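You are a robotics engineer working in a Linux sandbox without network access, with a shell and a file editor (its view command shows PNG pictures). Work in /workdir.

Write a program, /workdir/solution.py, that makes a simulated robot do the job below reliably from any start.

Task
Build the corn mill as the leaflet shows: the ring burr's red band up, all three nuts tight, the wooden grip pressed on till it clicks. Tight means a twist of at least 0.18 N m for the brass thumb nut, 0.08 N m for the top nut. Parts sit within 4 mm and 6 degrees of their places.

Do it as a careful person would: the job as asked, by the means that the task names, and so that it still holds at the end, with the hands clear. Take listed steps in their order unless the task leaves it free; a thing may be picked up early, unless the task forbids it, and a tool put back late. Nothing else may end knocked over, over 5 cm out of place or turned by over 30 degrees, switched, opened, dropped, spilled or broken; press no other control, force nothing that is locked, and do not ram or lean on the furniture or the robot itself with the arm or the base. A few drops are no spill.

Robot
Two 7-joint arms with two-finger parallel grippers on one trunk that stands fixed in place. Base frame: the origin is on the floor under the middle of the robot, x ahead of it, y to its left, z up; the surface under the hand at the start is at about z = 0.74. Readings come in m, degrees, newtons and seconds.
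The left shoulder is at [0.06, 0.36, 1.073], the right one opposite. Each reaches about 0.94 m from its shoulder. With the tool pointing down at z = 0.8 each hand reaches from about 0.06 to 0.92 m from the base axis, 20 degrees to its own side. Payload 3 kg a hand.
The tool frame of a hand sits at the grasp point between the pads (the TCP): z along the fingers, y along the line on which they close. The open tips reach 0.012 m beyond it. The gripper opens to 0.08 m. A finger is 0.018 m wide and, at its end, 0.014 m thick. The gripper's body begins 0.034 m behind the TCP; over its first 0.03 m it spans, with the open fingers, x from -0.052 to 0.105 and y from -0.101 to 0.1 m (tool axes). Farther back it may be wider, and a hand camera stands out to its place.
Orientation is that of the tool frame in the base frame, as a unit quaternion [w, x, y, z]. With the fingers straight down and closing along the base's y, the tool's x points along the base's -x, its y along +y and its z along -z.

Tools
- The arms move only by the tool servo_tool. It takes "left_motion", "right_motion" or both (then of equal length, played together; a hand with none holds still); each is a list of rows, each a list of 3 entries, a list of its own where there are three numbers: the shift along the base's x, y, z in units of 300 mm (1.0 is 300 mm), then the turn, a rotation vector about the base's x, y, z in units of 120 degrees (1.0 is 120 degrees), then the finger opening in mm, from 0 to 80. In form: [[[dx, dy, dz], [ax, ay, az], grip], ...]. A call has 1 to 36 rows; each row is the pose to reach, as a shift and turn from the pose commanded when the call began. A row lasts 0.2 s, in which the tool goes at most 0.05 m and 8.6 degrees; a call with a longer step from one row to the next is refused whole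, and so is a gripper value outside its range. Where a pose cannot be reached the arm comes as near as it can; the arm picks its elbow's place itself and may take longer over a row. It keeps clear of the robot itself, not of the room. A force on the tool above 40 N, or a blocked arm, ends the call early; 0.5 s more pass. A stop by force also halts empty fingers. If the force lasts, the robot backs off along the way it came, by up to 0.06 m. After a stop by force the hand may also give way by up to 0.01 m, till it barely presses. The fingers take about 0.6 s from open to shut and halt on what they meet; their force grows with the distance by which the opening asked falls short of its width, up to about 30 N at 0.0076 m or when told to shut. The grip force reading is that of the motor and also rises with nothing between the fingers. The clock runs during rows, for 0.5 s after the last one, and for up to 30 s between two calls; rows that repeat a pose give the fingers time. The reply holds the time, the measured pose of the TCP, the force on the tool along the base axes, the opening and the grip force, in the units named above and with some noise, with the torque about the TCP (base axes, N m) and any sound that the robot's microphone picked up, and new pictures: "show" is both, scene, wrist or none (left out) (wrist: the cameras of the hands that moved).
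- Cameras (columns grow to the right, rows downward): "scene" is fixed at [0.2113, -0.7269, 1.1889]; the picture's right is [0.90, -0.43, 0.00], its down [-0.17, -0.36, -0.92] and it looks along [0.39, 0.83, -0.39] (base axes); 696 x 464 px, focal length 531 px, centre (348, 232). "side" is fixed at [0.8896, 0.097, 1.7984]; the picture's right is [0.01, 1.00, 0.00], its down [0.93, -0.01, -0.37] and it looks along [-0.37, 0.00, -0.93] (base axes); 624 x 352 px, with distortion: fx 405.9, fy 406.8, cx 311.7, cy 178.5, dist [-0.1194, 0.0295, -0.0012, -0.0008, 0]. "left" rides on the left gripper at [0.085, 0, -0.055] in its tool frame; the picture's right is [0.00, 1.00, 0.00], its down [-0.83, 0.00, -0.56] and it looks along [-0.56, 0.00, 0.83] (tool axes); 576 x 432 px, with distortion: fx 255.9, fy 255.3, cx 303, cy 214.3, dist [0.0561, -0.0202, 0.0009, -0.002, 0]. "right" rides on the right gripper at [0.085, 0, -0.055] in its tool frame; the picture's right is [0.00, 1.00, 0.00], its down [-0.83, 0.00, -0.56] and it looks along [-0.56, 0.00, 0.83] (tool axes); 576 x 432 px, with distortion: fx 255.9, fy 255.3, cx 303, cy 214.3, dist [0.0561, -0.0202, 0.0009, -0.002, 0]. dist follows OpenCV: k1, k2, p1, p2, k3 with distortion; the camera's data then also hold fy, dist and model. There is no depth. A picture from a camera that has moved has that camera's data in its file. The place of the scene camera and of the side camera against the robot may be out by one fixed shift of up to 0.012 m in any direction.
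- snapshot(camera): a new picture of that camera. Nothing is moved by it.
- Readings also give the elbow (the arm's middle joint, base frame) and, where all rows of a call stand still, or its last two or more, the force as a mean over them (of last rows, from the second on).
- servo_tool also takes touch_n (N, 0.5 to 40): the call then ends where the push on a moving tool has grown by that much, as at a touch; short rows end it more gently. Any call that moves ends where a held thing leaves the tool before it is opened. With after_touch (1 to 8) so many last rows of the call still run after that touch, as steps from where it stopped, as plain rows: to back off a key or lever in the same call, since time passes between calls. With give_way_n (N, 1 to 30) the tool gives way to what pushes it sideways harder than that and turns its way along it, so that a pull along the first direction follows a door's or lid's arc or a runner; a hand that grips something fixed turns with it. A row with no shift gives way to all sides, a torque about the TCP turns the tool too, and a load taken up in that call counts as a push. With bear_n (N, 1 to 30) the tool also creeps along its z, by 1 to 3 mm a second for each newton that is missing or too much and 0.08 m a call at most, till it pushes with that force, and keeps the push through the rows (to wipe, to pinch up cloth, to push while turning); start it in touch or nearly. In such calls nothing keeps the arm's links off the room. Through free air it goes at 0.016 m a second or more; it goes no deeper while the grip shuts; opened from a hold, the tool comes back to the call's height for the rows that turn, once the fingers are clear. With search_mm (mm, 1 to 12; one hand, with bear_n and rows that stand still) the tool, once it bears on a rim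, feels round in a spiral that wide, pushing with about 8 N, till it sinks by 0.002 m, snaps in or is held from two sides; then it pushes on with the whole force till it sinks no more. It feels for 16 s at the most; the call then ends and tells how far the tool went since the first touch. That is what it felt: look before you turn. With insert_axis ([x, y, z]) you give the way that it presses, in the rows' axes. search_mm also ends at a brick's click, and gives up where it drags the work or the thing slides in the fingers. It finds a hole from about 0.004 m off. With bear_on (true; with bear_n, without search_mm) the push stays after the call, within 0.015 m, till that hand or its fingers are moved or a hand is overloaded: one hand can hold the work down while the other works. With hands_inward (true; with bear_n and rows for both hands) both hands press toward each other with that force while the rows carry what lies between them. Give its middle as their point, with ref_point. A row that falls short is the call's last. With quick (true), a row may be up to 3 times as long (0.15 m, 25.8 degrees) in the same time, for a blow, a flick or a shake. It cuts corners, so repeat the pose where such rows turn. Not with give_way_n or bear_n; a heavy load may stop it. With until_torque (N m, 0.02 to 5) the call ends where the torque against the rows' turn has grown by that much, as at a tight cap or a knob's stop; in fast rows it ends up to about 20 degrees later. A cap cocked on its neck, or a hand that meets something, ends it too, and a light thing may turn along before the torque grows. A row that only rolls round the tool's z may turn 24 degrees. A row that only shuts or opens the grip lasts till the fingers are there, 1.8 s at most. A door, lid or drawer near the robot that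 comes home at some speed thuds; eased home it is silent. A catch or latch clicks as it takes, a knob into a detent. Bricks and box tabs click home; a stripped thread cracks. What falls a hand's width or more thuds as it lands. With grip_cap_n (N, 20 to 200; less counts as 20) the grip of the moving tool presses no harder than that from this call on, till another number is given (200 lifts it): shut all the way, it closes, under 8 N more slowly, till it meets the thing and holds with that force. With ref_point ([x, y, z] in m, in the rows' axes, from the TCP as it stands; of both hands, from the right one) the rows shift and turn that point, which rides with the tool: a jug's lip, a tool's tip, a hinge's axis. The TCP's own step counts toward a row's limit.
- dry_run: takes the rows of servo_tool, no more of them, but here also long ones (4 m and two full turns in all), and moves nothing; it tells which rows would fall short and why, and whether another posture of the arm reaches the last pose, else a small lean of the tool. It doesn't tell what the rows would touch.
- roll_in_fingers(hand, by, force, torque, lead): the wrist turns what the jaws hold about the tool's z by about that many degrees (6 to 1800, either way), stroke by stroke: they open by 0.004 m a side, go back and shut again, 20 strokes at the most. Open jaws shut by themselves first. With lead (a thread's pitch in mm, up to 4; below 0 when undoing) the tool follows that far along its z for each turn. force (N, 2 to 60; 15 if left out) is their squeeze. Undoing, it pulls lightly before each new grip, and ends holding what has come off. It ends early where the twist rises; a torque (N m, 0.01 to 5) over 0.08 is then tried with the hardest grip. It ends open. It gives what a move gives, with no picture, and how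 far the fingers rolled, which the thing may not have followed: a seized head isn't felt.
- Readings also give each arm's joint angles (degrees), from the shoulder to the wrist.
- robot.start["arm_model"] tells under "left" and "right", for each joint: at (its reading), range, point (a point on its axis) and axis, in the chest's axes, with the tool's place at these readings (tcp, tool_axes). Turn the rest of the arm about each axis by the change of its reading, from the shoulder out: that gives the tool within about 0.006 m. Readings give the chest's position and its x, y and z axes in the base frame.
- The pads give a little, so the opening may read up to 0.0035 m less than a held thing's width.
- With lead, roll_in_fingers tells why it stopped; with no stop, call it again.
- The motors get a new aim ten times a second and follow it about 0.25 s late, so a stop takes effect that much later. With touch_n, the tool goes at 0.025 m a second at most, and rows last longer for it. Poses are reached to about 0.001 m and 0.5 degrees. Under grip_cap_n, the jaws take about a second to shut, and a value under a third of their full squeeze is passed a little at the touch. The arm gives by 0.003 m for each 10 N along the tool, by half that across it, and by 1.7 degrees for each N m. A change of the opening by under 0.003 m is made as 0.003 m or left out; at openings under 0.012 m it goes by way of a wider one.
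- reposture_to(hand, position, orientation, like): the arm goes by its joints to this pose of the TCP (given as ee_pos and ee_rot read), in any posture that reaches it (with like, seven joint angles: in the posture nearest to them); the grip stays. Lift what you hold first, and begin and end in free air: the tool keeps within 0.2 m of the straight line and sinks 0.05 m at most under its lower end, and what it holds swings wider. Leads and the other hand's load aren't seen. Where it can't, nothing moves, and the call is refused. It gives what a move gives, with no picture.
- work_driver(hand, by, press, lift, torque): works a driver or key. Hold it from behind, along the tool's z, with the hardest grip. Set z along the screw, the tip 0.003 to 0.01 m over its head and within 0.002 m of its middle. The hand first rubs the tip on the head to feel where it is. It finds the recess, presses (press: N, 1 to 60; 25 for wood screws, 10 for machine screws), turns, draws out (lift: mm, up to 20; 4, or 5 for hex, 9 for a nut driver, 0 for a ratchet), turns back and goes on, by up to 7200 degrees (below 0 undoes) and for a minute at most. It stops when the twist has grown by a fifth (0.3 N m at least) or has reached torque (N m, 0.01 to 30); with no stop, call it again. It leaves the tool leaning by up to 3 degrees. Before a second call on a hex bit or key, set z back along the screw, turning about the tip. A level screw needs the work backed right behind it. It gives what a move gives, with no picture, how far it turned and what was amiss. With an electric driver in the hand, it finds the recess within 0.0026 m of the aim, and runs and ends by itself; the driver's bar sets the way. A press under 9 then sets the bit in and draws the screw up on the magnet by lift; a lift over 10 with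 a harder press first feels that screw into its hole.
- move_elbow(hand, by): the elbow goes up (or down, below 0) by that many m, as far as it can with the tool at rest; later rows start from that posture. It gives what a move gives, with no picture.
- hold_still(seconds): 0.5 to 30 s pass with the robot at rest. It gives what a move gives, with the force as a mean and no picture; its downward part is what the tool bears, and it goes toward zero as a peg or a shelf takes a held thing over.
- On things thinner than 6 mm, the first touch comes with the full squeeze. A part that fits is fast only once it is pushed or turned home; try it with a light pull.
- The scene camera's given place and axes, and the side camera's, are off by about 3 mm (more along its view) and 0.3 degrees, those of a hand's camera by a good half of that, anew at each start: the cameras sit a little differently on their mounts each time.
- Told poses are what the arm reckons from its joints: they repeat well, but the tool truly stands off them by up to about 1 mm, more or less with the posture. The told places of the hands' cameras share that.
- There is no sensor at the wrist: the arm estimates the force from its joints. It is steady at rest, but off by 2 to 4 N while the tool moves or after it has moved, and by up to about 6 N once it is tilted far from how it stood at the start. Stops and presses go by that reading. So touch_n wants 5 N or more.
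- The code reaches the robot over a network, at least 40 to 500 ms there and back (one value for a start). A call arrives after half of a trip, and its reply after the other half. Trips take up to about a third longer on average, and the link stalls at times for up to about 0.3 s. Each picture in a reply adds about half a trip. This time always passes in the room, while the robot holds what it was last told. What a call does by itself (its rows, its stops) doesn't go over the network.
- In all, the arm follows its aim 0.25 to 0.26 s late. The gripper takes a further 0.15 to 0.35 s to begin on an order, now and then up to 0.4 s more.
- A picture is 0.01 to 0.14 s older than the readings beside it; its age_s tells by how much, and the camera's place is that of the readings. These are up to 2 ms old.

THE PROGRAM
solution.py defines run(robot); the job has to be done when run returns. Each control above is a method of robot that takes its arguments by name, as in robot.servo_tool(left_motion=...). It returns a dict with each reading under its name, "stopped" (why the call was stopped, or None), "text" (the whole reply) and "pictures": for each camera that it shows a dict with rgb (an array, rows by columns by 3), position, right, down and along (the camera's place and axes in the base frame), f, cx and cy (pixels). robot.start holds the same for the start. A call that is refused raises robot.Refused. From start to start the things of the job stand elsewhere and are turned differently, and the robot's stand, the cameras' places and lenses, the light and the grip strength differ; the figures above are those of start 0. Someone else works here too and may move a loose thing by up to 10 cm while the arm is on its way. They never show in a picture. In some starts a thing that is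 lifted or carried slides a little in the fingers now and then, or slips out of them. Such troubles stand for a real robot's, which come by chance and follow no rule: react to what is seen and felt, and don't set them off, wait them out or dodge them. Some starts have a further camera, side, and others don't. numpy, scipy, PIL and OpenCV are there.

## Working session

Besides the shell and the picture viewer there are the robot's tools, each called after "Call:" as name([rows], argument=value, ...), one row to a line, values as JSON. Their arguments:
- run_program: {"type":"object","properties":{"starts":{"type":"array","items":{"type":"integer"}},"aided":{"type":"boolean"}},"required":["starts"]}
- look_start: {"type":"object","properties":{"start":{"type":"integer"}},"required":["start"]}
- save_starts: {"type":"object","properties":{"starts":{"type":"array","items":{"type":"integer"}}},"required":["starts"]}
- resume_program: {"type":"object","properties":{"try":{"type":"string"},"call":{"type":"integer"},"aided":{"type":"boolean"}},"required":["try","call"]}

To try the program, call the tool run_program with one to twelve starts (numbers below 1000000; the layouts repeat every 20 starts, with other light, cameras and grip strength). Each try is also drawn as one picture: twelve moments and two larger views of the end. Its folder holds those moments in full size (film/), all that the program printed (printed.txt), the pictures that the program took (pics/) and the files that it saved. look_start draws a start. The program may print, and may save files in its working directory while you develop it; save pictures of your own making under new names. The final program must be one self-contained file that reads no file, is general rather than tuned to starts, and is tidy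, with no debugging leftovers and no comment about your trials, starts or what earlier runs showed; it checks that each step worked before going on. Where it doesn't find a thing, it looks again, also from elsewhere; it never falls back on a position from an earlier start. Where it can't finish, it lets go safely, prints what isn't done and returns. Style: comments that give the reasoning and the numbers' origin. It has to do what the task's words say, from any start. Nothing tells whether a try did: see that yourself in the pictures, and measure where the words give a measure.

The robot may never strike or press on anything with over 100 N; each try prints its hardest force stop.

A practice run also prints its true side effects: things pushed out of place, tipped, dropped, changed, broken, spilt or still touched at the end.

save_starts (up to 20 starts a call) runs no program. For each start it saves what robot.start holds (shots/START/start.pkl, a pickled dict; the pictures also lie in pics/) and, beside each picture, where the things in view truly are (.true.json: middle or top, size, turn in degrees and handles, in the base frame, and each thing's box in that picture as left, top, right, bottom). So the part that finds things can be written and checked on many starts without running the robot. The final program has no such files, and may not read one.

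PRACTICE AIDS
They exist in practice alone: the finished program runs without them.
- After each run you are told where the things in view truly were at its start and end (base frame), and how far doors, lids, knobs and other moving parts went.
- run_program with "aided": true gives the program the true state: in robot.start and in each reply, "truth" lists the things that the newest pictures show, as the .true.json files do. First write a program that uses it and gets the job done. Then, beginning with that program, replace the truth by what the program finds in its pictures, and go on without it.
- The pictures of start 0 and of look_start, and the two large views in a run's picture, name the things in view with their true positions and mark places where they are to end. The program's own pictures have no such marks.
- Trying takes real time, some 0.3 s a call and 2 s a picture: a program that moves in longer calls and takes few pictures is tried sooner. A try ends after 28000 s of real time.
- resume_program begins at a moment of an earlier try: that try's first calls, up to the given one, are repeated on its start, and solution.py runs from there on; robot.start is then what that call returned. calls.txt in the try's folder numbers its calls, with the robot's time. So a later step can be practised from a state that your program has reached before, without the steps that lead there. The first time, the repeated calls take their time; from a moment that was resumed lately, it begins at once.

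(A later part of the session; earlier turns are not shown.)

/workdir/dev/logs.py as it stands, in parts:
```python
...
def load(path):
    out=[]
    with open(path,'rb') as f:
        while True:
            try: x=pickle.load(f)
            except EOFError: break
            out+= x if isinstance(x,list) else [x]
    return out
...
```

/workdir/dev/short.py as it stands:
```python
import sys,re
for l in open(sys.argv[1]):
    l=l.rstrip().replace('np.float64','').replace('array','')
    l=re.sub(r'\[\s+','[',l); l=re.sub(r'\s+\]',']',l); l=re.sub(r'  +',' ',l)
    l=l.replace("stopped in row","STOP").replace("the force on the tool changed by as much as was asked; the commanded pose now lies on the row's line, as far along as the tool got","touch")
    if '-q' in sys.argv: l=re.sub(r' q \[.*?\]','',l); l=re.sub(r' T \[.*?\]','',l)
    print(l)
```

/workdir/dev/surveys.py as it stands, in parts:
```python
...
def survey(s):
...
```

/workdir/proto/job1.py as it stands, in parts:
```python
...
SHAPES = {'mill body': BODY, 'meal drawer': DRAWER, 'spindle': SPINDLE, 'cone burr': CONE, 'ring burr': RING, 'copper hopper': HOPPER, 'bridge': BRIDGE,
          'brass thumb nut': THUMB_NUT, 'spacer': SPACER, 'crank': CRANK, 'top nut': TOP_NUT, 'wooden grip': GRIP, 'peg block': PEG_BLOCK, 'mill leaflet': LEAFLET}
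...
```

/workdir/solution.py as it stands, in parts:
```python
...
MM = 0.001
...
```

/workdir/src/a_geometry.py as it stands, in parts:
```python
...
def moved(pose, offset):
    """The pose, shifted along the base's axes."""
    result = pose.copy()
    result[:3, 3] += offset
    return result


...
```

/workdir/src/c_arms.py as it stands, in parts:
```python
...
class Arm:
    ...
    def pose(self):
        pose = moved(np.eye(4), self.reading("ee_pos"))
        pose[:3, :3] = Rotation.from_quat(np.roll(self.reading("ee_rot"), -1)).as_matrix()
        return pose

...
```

View /workdir/v/o.png

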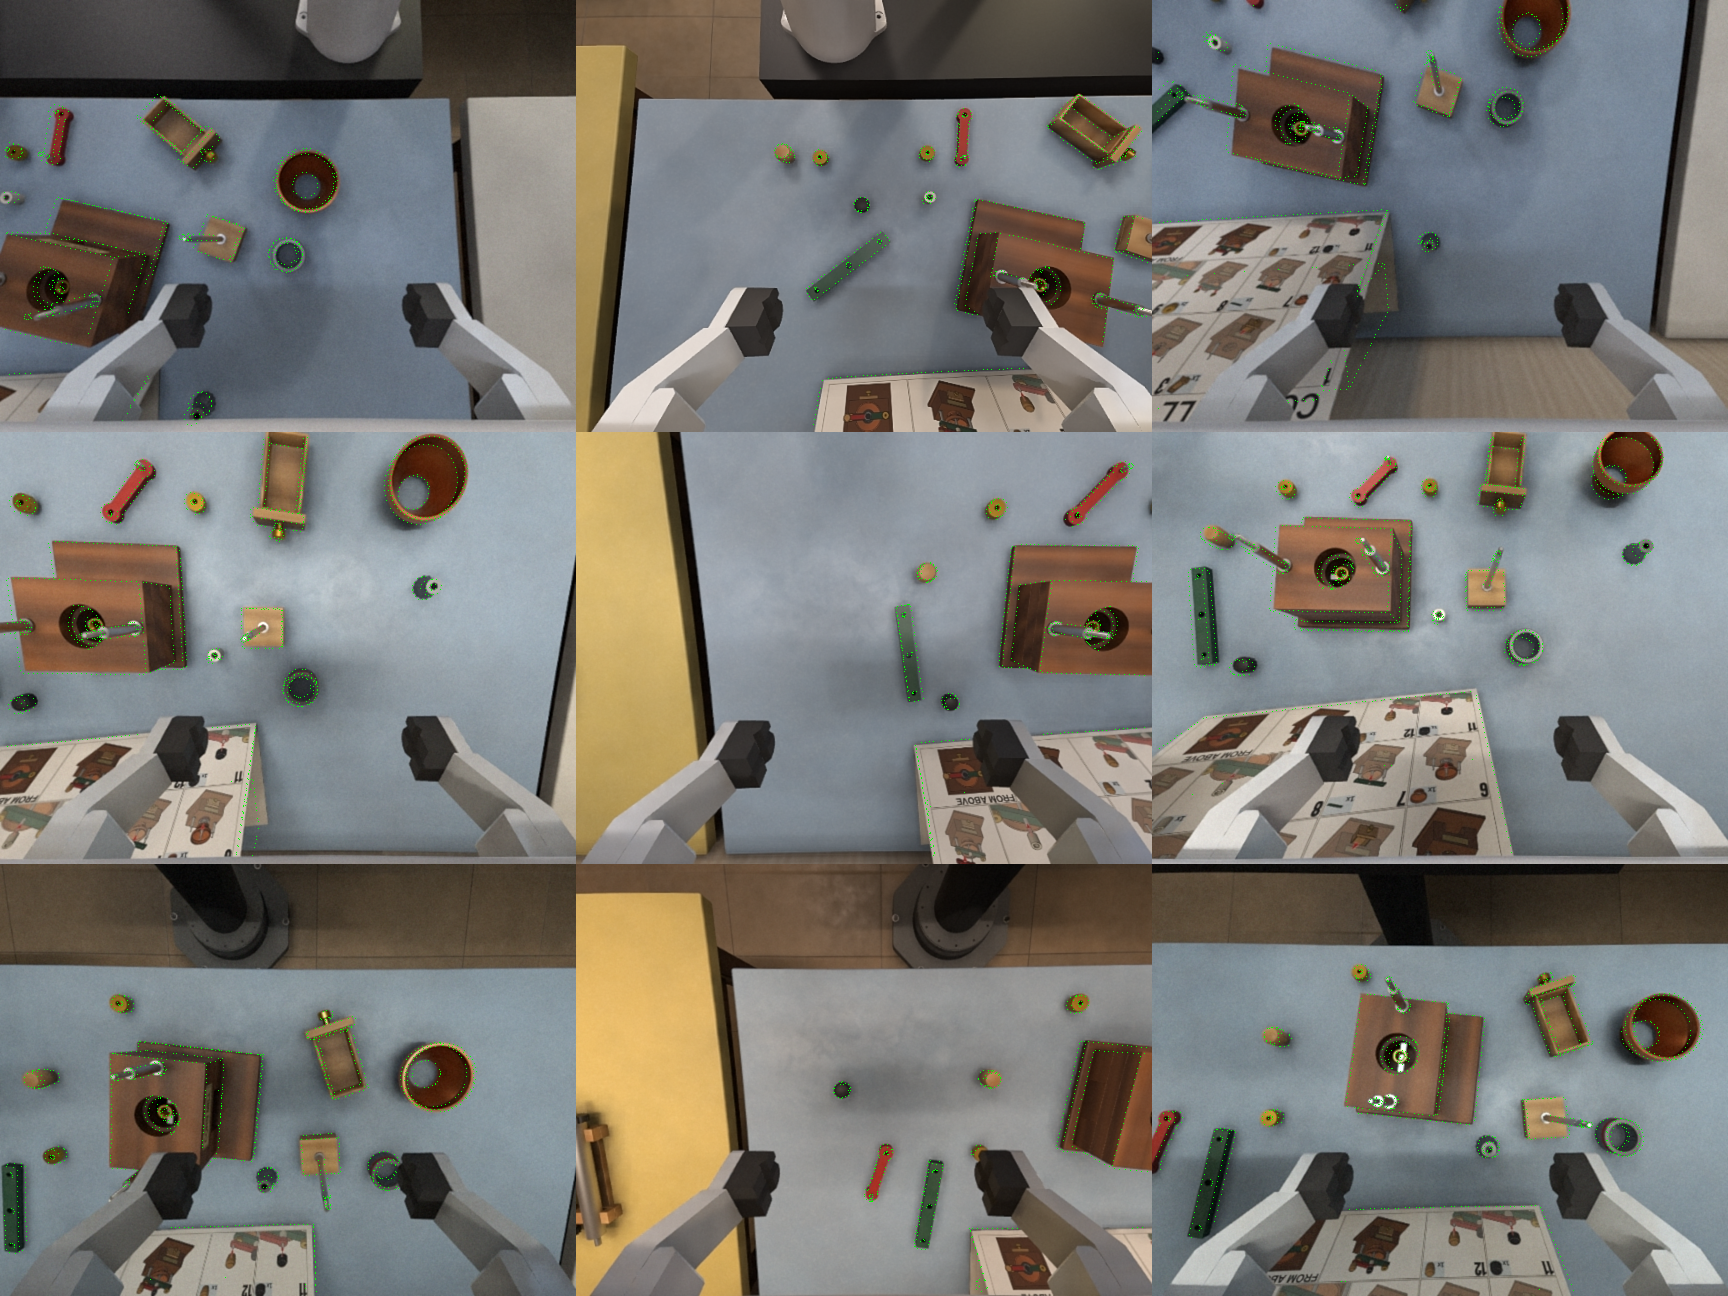

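```bash
cd /workdir && cat > /tmp/a.py <<'E'
import sys; sys.path.insert(0,'dev')
from surveys import *
for s in (111,101,135,178,199,157):
    P,truth=survey(s); L=load('runs/009_start%d/log.pkl'%s)[:5]
    for p,e in list(zip(P,L))[:4]:
        out=[]
        for n,T in truth:
            if n in('mill leaflet','spindle'): continue
            f=fit(SHAPES[n],T,[p],(5,5,0,0,0,1),[(SHAPES[m],X) for m,X in truth if X is not T],frame=moved(np.eye(4),T[:3,3]))
            if f.points>25 and f.support>.35: out.append(np.r_[(f.pose[:3,3]-T[:3,3])[:2]/MM,f.support])
        out=np.array(out); r,d=p.slopes; size=np.sqrt((r*r+d*d).sum(2))
        print(s,e['hand'],'age',e['pic']['age_s'],len(out),'mean',out.mean(0),'sd',out.std(0)[:2],'noise %.4f'%np.median(size),'bright %.0f'%p.rgb.mean())
E
export OMP_NUM_THREADS=1 OPENBLAS_NUM_THREADS=1; python3 /tmp/a.py; python3 dev/short.py runs/009_start111/notes.txt -q | head -8 | cut -c1-220
```

```text
111 left age 0.114 6 mean [0.86 2.58 0.51] sd [1.14 2.32] noise 0.0169 bright 98
111 right age 0.103 10 mean [-0.38  0.74  0.78] sd [1.15 0.64] noise 0.0094 bright 109
111 left age 0.132 5 mean [2.73 3.32 0.64] sd [0.76 0.81] noise 0.0164 bright 112
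111 right age 0.118 7 mean [-0.53  1.63  0.8 ] sd [1.47 0.85] noise 0.0093 bright 121
101 left age 0.015 11 mean [-0.92 -1.47  0.77] sd [0.41 0.58] noise 0.0108 bright 148
101 right age 0.015 7 mean [-0.21  0.39  0.75] sd [0.28 0.53] noise 0.0106 bright 160
101 left age 0.025 9 mean [-0.76 -0.88  0.77] sd [0.69 0.43] noise 0.0102 bright 168
101 right age 0.03 7 mean [-0.43  0.45  0.76] sd [0.41 0.5 ] noise 0.0121 bright 169
135 left age 0.074 9 mean [ 0.52 -0.09  0.7 ] sd [0.43 0.59] noise 0.0136 bright 116
135 right age 0.09 8 mean [0.74 1.83 0.77] sd [0.47 0.69] noise 0.0103 bright 136
135 left age 0.086 13 mean [ 0.08 -0.45  0.75] sd [0.54 0.67] noise 0.0113 bright 150
135 right age 0.085 12 mean [0.2  0.91 0.74] sd [0.42 0.6 ] noise 0.0098 bright 164
178 left age 0.1 11 mean [-0.41  0.37  0.75] sd [0.5 0.4] noise 0.0143 bright 136
178 right age 0.079 8 mean [1.4  0.85 0.78] sd [0.46 0.39] noise 0.0091 bright 134
178 left age 0.08 11 mean [-1.12  2.22  0.79] sd [0.57 0.74] noise 0.0129 bright 161
178 right age 0.088 8 mean [0.14 0.86 0.79] sd [0.54 0.41] noise 0.0102 bright 137
199 left age 0.081 12 mean [1.74 1.38 0.74] sd [0.67 0.73] noise 0.0115 bright 108
199 right age 0.107 6 mean [-0.23 -0.39  0.78] sd [0.48 0.79] noise 0.0155 bright 105
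199 left age 0.098 10 mean [1.19 0.51 0.75] sd [0.51 0.59] noise 0.0102 bright 132
199 right age 0.094 7 mean [-0.94  0.16  0.8 ] sd [0.5  0.51] noise 0.0152 bright 117
157 left age 0.018 11 mean [-1.04  0.32  0.73] sd [0.41 0.38] noise 0.0097 bright 129
157 right age 0.049 9 mean [ 1.09 -0.57  0.74] sd [0.44 0.55] noise 0.0087 bright 136
157 left age 0.023 8 mean [-0.9   0.84  0.72] sd [0.69 0.47] noise 0.0092 bright 142
157 right age 0.04 7 mean [ 0.71 -2.12  0.77] sd [0.64 0.62] noise 0.0099 bright 130
route 1 hops 0.1s
#1 repos left t 2.9 (2.2) p [0.4797 0.2801 1.082] F [1. 0.1 -1.3] w 80.0 0.1
route 1 hops 0.2s
#3 repos right t 5.8 (2.6) p [0.4799 -0.28 1.0834] F [-0.7 0. -0.1] w 80.0 0.1
route 1 hops 0.1s
#5 repos right t 9.0 (2.6) p [0.3 -0.6999 1.1497] F [1.8 0.7 -0.1] w 80.0 0.0
route 1 hops 0.1s
#6 repos left t 11.9 (2.5) p [0.6332 0.1714 1.115] F [-0.4 0.7 -1.] w 80.0 0.0Traceback (most recent call last):
  File "/workdir/dev/short.py", line 7, in <module>
    print(l)
    ~~~~~^^^
BrokenPipeError: [Errno 32] Broken pipe
```

```bash
cd /workdir && ls && wc -l src/*.py proto/*.py dev/*.py && cat src/a_geometry.py src/b_shapes.py
```

```text
all_true.txt
dev
notes.txt
pics
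proto
runs
shots
solution.py
src
start0
v
   100 src/a_geometry.py
   232 src/b_shapes.py
   138 src/c_arms.py
   200 src/d_planner.py
   225 src/e_fit.py
   117 src/f_eyes.py
    53 proto/exp_rig.py
    58 proto/exp_top.py
   288 proto/job1.py
    51 dev/base.py
    27 dev/cam.py
    59 dev/exp.py
    33 dev/kin.py
    40 dev/lib.py
    13 dev/logs.py
    40 dev/mock.py
    14 dev/mont.py
    13 dev/pad.py
    61 dev/refine.py
     7 dev/short.py
    27 dev/surveys.py
    17 dev/t1.py
    10 dev/t10.py
    21 dev/t2.py
    13 dev/t3.py
    13 dev/t4.py
    11 dev/t5.py
     9 dev/t6.py
    11 dev/t7.py
     8 dev/t8.py
     9 dev/t9.py
  1918 total
"""Build the corn mill of the leaflet with a two-armed robot."""
import math
from dataclasses import dataclass
from functools import cached_property, lru_cache
from itertools import pairwise, product

import cv2
import numpy as np
from scipy import ndimage
from scipy.sparse.csgraph import dijkstra
from scipy.spatial.transform import Rotation

MM = 0.001
TABLE = 0.74  # height of the work top
UP = np.array([0.0, 0.0, 1.0])


# ---------------------------------------------------------------- poses (4 x 4 matrices, metres)

def turn(axis, degrees):
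    """A pure rotation about one of the axes "x", "y", "z"."""
    pose = np.eye(4)
    pose[:3, :3] = Rotation.from_euler(axis, degrees, degrees=True).as_matrix()
    return pose


def shift(x=0.0, y=0.0, z=0.0):
    """A pure translation, given in mm like all sizes of the parts."""
    pose = np.eye(4)
    pose[:3, 3] = np.array([x, y, z]) * MM
    return pose


def moved(pose, offset):
    """The pose, shifted along the base's axes."""
    result = pose.copy()
    result[:3, 3] += offset
    return result


def raised(pose, mm):
    return moved(pose, UP * mm * MM)


def spun(pose, degrees, centre):
    """The pose, turned about the vertical through a point."""
    return moved(turn("z", degrees) @ moved(pose, -centre), centre)


def on_table(x, y, yaw=0.0):
    return moved(turn("z", yaw), [x, y, TABLE])


def inverse(pose):
    result = np.eye(4)
    result[:3, :3] = pose[:3, :3].T
    result[:3, 3] = -pose[:3, :3].T @ pose[:3, 3]
    return result


def apply(pose, points):
    return points @ pose[:3, :3].T + pose[:3, 3]


def yaw_of(pose):
    return math.degrees(math.atan2(pose[1, 0], pose[0, 0]))


def lean_of(pose):
    """Degrees between the pose's z and the vertical."""
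    return math.degrees(math.acos(np.clip(pose[2, 2], -1, 1)))


def wrap(degrees, period=360.0):
    return (degrees + period / 2) % period - period / 2


def rotation_between(start, end):
    """Rotation vector (degrees, base axes) that turns one pose's axes into the other's."""
    return Rotation.from_matrix(end[:3, :3] @ start[:3, :3].T).as_rotvec(degrees=True)


def gap(a, b):
    return float(np.linalg.norm(a[:3, 3] - b[:3, 3]))


def unit(vectors):
    return vectors / np.maximum(np.linalg.norm(vectors, axis=-1, keepdims=True), 1e-12)


def hand_down(yaw=0.0, tilt=0.0):
    """Fingers down; at yaw 0 the camera is on the robot's side. A positive tilt lifts the camera over the fingers."""
    return turn("z", yaw) @ turn("y", tilt + 180)


def between(start, end, share):
    """The pose that lies that share of the straight way from one pose to another."""
    pose = moved(start, share * (end[:3, 3] - start[:3, 3]))
    pose[:3, :3] = Rotation.from_rotvec(share * rotation_between(start, end), degrees=True).as_matrix() @ start[:3, :3]
    return pose
# ---------------------------------------------------------------- solids
# Each solid gives its signed distance (for clearances and for what hides what) and its edges as seen from an eye.

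def line(start, end, step):
    """Points along a straight edge, with their tangents."""
    start, end = np.asarray(start, float), np.asarray(end, float)
    count = max(1, round(np.linalg.norm(end - start) / step))
    share = (np.arange(count)[:, None] + 0.5) / count
    return np.c_[start + share * (end - start), np.tile(unit(end - start), (count, 1))]


class Box:
    def __init__(self, x, y, z):
        self.low, self.high = np.array([x, y, z], float).T * MM
        self.centre, self.half = (self.low + self.high) / 2, (self.high - self.low) / 2

    def distance(self, points):
        over = np.abs(points - self.centre) - self.half
        return np.linalg.norm(np.maximum(over, 0), axis=-1) + np.minimum(over.max(-1), 0)

    def edges(self, eye, step):
        return np.vstack([line(*(self.centre + self.half * np.roll([end, a, b], axis) for end in (-1, 1)), step)
                          for axis, a, b in product(range(3), (-1, 1), (-1, 1))])


class Lathe:
    """A turned solid. Its closed profile of (radius, height) points runs up the outside and down the inside."""

    def __init__(self, profile):
        self.profile = np.array(profile, float) * MM
        reach, heights = self.profile[:, 0].max(), self.profile[:, 1]
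        self.low, self.high = np.array([[-reach, -reach, heights.min()], [reach, reach, heights.max()]])
        sides = np.stack([self.profile, np.roll(self.profile, -1, 0)], 1)
        self.sides = sides[sides[:, :, 0].max(1) > 0]

    def distance(self, points):
        r, z = np.hypot(points[..., 0], points[..., 1])[..., None], points[..., 2:]
        (r0, z0), (dr, dz) = self.sides[:, 0].T, (self.sides[:, 1] - self.sides[:, 0]).T
        share = np.clip(((r - r0) * dr + (z - z0) * dz) / (dr * dr + dz * dz), 0, 1)
        nearest = np.sqrt(((r - r0 - share * dr) ** 2 + (z - z0 - share * dz) ** 2).min(-1))
        crossed = ((z0 > z) != (z0 + dz > z)) & (r < r0 + (z - z0) * dr / np.where(dz == 0, 1, dz))
        return np.where(crossed.sum(-1) % 2, -nearest, nearest)

    def edges(self, eye, step):
        found = []
        for r, z in self.profile[self.profile[:, 0] > 0]:
            a = np.linspace(0, 2 * np.pi, max(8, round(2 * np.pi * r / step)), endpoint=False)
            found.append(np.c_[r * np.cos(a), r * np.sin(a), z + 0 * a, -np.sin(a), np.cos(a), 0 * a])
        for (r0, z0), (r1, z1) in self.sides[self.sides[:, 1, 1] - self.sides[:, 0, 1] > 1.5 * MM]:
            # The two lines along which the line of sight grazes this band of the outside.
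            cosine = (r0 + (r1 - r0) / (z1 - z0) * (eye[2] - z0)) / max(np.hypot(eye[0], eye[1]), 1e-6)
            for sign in (-1, 1) if abs(cosine) < 1 else ():
                a = math.atan2(eye[1], eye[0]) + sign * math.acos(cosine)
                c, s = math.cos(a), math.sin(a)
                found.append(line([r0 * c, r0 * s, z0], [r1 * c, r1 * s, z1], step))
        return np.vstack(found)


class Hexagon:
    """An upright six-sided prism with two flats across x."""

    def __init__(self, across_flats, bottom, top):
        self.half, self.bottom, self.top = across_flats / 2 * MM, bottom * MM, top * MM
        angles = np.radians([0, 60, 120])
        self.normals = np.array([np.cos(angles), np.sin(angles)])
        reach = self.half / math.cos(math.pi / 6)
        self.low, self.high = np.array([[-self.half, -reach, self.bottom], [self.half, reach, self.top]])

    def distance(self, points):
        sideways = np.abs(points[..., :2] @ self.normals).max(-1) - self.half
        return np.maximum(sideways, np.maximum(self.bottom - points[..., 2], points[..., 2] - self.top))

    def edges(self, eye, step):
        angles = np.radians(np.arange(30, 391, 60))
        corners = np.c_[np.cos(angles), np.sin(angles)] * self.high[1]
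        return np.vstack([line([*a, z], [*b, z], step) for a, b in pairwise(corners) for z in (self.bottom, self.top)]
                         + [line([*a, self.bottom], [*a, self.top], step) for a in corners[1:]])


class Placed:
    """A solid, put at a pose."""

    def __init__(self, solid, pose):
        self.solid, self.pose, self.back = solid, pose, inverse(pose)
        corners = apply(pose, corners_of(solid))
        self.low, self.high = corners.min(0), corners.max(0)

    def distance(self, points):
        return self.solid.distance(apply(self.back, points))

    def edges(self, eye, step):
        found = self.solid.edges(apply(self.back, eye), step)
        return np.c_[apply(self.pose, found[:, :3]), found[:, 3:] @ self.pose[:3, :3].T]


def corners_of(solid):
    return np.array(list(product(*zip(solid.low, solid.high))))


def rod(radius, bottom, top, x=0):
    solid = Lathe([(0, bottom), (radius, bottom), (radius, top), (0, top)])
    return Placed(solid, shift(x)) if x else solid


class Shape:
    """Solids, less holes, plus solids that stand in the holes."""

    def __init__(self, solids, holes=(), inserts=()):
        self.solids, self.holes, self.inserts = list(solids), list(holes), list(inserts)
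        self.low = np.min([s.low for s in self.solids], 0)
        self.high = np.max([s.high for s in self.solids], 0)
        self.middle = (self.low + self.high) / 2
        self.radius = float(np.linalg.norm(self.high - self.low) / 2)

    def distance(self, points):
        result = np.min([s.distance(points) for s in self.solids], 0)
        for hole in self.holes:
            # The 0.3 mm keep a hole that ends flush with a face from leaving a skin there.
            result = np.maximum(result, 0.3 * MM - hole.distance(points))
        for insert in self.inserts:
            result = np.minimum(result, insert.distance(points))
        return result

    def seams(self, eye, step):
        found = np.vstack([s.edges(eye, step) for s in self.solids + self.holes + self.inserts])
        return found[np.abs(self.distance(found[:, :3])) < 0.4 * MM]

    def edges(self, eye, step):
        """The seams that show in a picture: where the surface bends by some 20 degrees, or the sight grazes it."""
        found = self.seams(eye, step)
        points, tangents = found[:, :3], found[:, 3:]
        side = unit(np.cross(tangents, eye - points))
        depth = np.cross(side, tangents)
        here, *around = self.distance(points + 0.5 * MM * np.array([0 * side, side, -side, depth, -depth]))
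        rises = (np.array(around) - here) / (0.5 * MM)
        return found[(np.abs(rises.sum(0)) > 0.4) | (rises[2:].min(0) > -0.1)]

    @cached_property
    def outline(self):
        """Points on the seams. Two shapes that collide have such points of one inside the other."""
        points = np.vstack([self.seams(eye, 6 * MM)[:, :3] for eye in np.eye(3)])
        return np.unique(points.round(4), axis=0)

    @cached_property
    def hulls(self):
        return [solid.edges(np.ones(3), 8 * MM)[:, :3] for solid in self.solids]

    @cached_property
    def inside(self):
        """Points within the shape: wherever they show in a picture, it has the shape's colour."""
        step = max(2.5 * MM, self.radius / 16)
        points = np.vstack([list(product(*map(np.arange, solid.low + 1.5 * MM, solid.high, [step] * 3)))
                            for solid in self.solids])
        return points[self.distance(points) < -1.2 * MM]

    def nearest(self, points, far):
        """The least distance of the points from the shape, up to `far`."""
        points = points[((points > self.low - far) & (points < self.high + far)).all(1)]
        return min(far, self.distance(points).min()) if len(points) else far

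    def hides(self, points, eye, margin):
        """Which rays to the eye come within `margin` of the shape. Each is walked in steps as long as it is free."""
        way = unit(eye - points)
        with np.errstate(divide="ignore", invalid="ignore"):
            a, b = (self.low - margin - points) / way, (self.high + margin - points) / way
        walked = np.maximum(np.nanmax(np.minimum(a, b), 1), 1.2 * MM)
        leaves = np.minimum(np.nanmin(np.maximum(a, b), 1), np.linalg.norm(eye - points, axis=1))
        hidden = np.zeros(len(points), bool)
        for count in range(24):
            going = np.flatnonzero((walked < leaves) & ~hidden)
            if not len(going):
                break
            free = self.distance(points[going] + way[going] * walked[going, None])
            hidden[going] = free < margin
            walked[going] += np.maximum(free - margin, (1 + 0.25 * count) * MM)
        return hidden


# ---------------------------------------------------------------- the kit
# Sizes in mm, measured in close pictures. Each part's origin is at the bottom of its main axis. The body's x runs
# along its two posts and its drawer opening faces -y.

POST = 64  # the posts stand this far from the spindle
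BODY = Shape(
    [Box((-88, 88), (-115, 70), (0, 12)), Box((-76, 76), (-58, 58), (14, 85))]
    + [Placed(Lathe([(0, 85), (9, 85), (9, 88), (6, 88), (6, 138), (2.85, 138), (2.85, 161), (0, 161)]), shift(x))
       for x in (-POST, POST)],
    [Lathe([(0, 47), (22.25, 47), (22.25, 67), (27.75, 67), (27.75, 85), (0, 85)]), Box((-31, 31), (-58, 45), (14, 47))],
    [Lathe([(5.25, 50), (9, 50), (9, 64), (5.25, 64)])])
DRAWER = Shape(
    [Box((-27.6, 27.6), (0, 98), (0, 30.3)), Box((-35.6, 35.6), (-11.5, 0), (0, 36)),
     Placed(Lathe([(0, 11.5), (4, 11.5), (4, 22), (9.7, 22), (9.7, 31.5), (0, 31.5)]), shift(z=18.5) @ turn("x", 90))],
    [Box((-23.8, 23.8), (4, 94), (4, 30.3))])
PEG_BLOCK = Shape([Box((-30, 30), (-30, 30), (0, 20.7))])
SPINDLE = Shape([Lathe([(0, 0), (4, 0), (4, 15), (8, 15), (8, 17.5), (4, 17.5), (4, 130), (2.85, 130), (2.85, 143),
                        (0, 143)])])
CONE = Shape([Lathe([(0, 0), (17.6, 0), (17.6, 2), (11, 15), (11, 29), (0, 29)])], [Hexagon(10, 0, 29)])
RING = Shape([Lathe([(21, 0), (27.2, 0), (27.2, 26), (26, 28), (21, 28), (17, 11.5)])])
HOPPER = Shape([Lathe([(28, 0), (31.7, 0), (31.7, 12), (26, 12), (49, 36), (49, 51), (45.8, 51), (45.8, 35.7),
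                       (21.5, 9.5), (28, 9.5)])])
BRIDGE = Shape([Box((-78, 78), (-11, 11), (0, 12))],
               [rod(4.75, 0, 12), rod(3.9, 0, 12, -POST), rod(3.9, 0, 12, POST)])
THUMB_NUT = Shape([Lathe([(3.4, 0), (8.3, 0), (8.3, 4.5), (12.6, 4.5), (12, 14.8), (3.4, 14.8)])])
SPACER = Shape([Lathe([(4.5, 0), (9.5, 0), (9.5, 20), (5.5, 20), (4.5, 19)])])
CRANK_ARM = 78  # from the crank's hexagon to its peg
CRANK = Shape([rod(12, 0, 10), Box((0, CRANK_ARM), (-7.8, 7.8), (0, 10)), rod(11, 0, 10, CRANK_ARM),
               rod(3, 10, 21.3, CRANK_ARM)], [Hexagon(7.75, 0, 10)])
TOP_NUT = Shape([Lathe([(3, 0.8), (12.7, 0.8), (13, 13.5), (11, 17.7), (0, 20), (0, 14), (3, 14)])])
GRIP = Shape([Lathe([(3, 0), (10.5, 0), (12.2, 7), (13.7, 16), (14, 22), (13.1, 27.5), (11, 31), (0, 33), (0, 14),
                     (3, 14)])])
# The leaflet's board leans back by 25 degrees from its foot edge, on a stand.
LEAFLET = Shape([Placed(Box((-210, 210), (0, 3), (0, 293)), turn("x", -25)), Box((-195, 195), (100, 193), (0, 180))])
WALL = Shape([Box((0, 100), (-900, 900), (0, 900))])


@lru_cache(maxsize=None)
def finger_shape(opening):
    """Both fingers in the tool's axes, at an opening in whole mm. Behind its pad each finger slants outward."""
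    return Shape(Box((-half, half), sorted([side * (opening / 2 + near), side * (opening / 2 + far)]), z)
                 for side in (-1, 1)
                 for half, near, far, z in ((9, 0, 14.5, (-6.5, 12)), (9, 9, 19.5, (-12, -6.5)),
                                            (9.5, 12, 23, (-18, -12)), (10.5, 13, 27, (-34, -18))))


@lru_cache(maxsize=None)
def hand_shape(opening):
    return Shape([Box((-19.5, 19.5), (-103, 103), (-105, -34)), Box((-32, 32), (-45, 45), (-110, -66)),  # palm
                  Box((-52, -28), (-17, 17), (-80, -44)),  # the block on its back
                  Box((75, 110), (-13, 13), (-82, -48)),  # the camera and its stalk
                  Placed(rod(6, 0, 54), shift(30, 0, -95) @ turn("y", 68)),
                  Box((-30, 30), (-90, 90), (-150, -110)), rod(46, -250, -110),  # wrist
                  *finger_shape(opening).solids])
```

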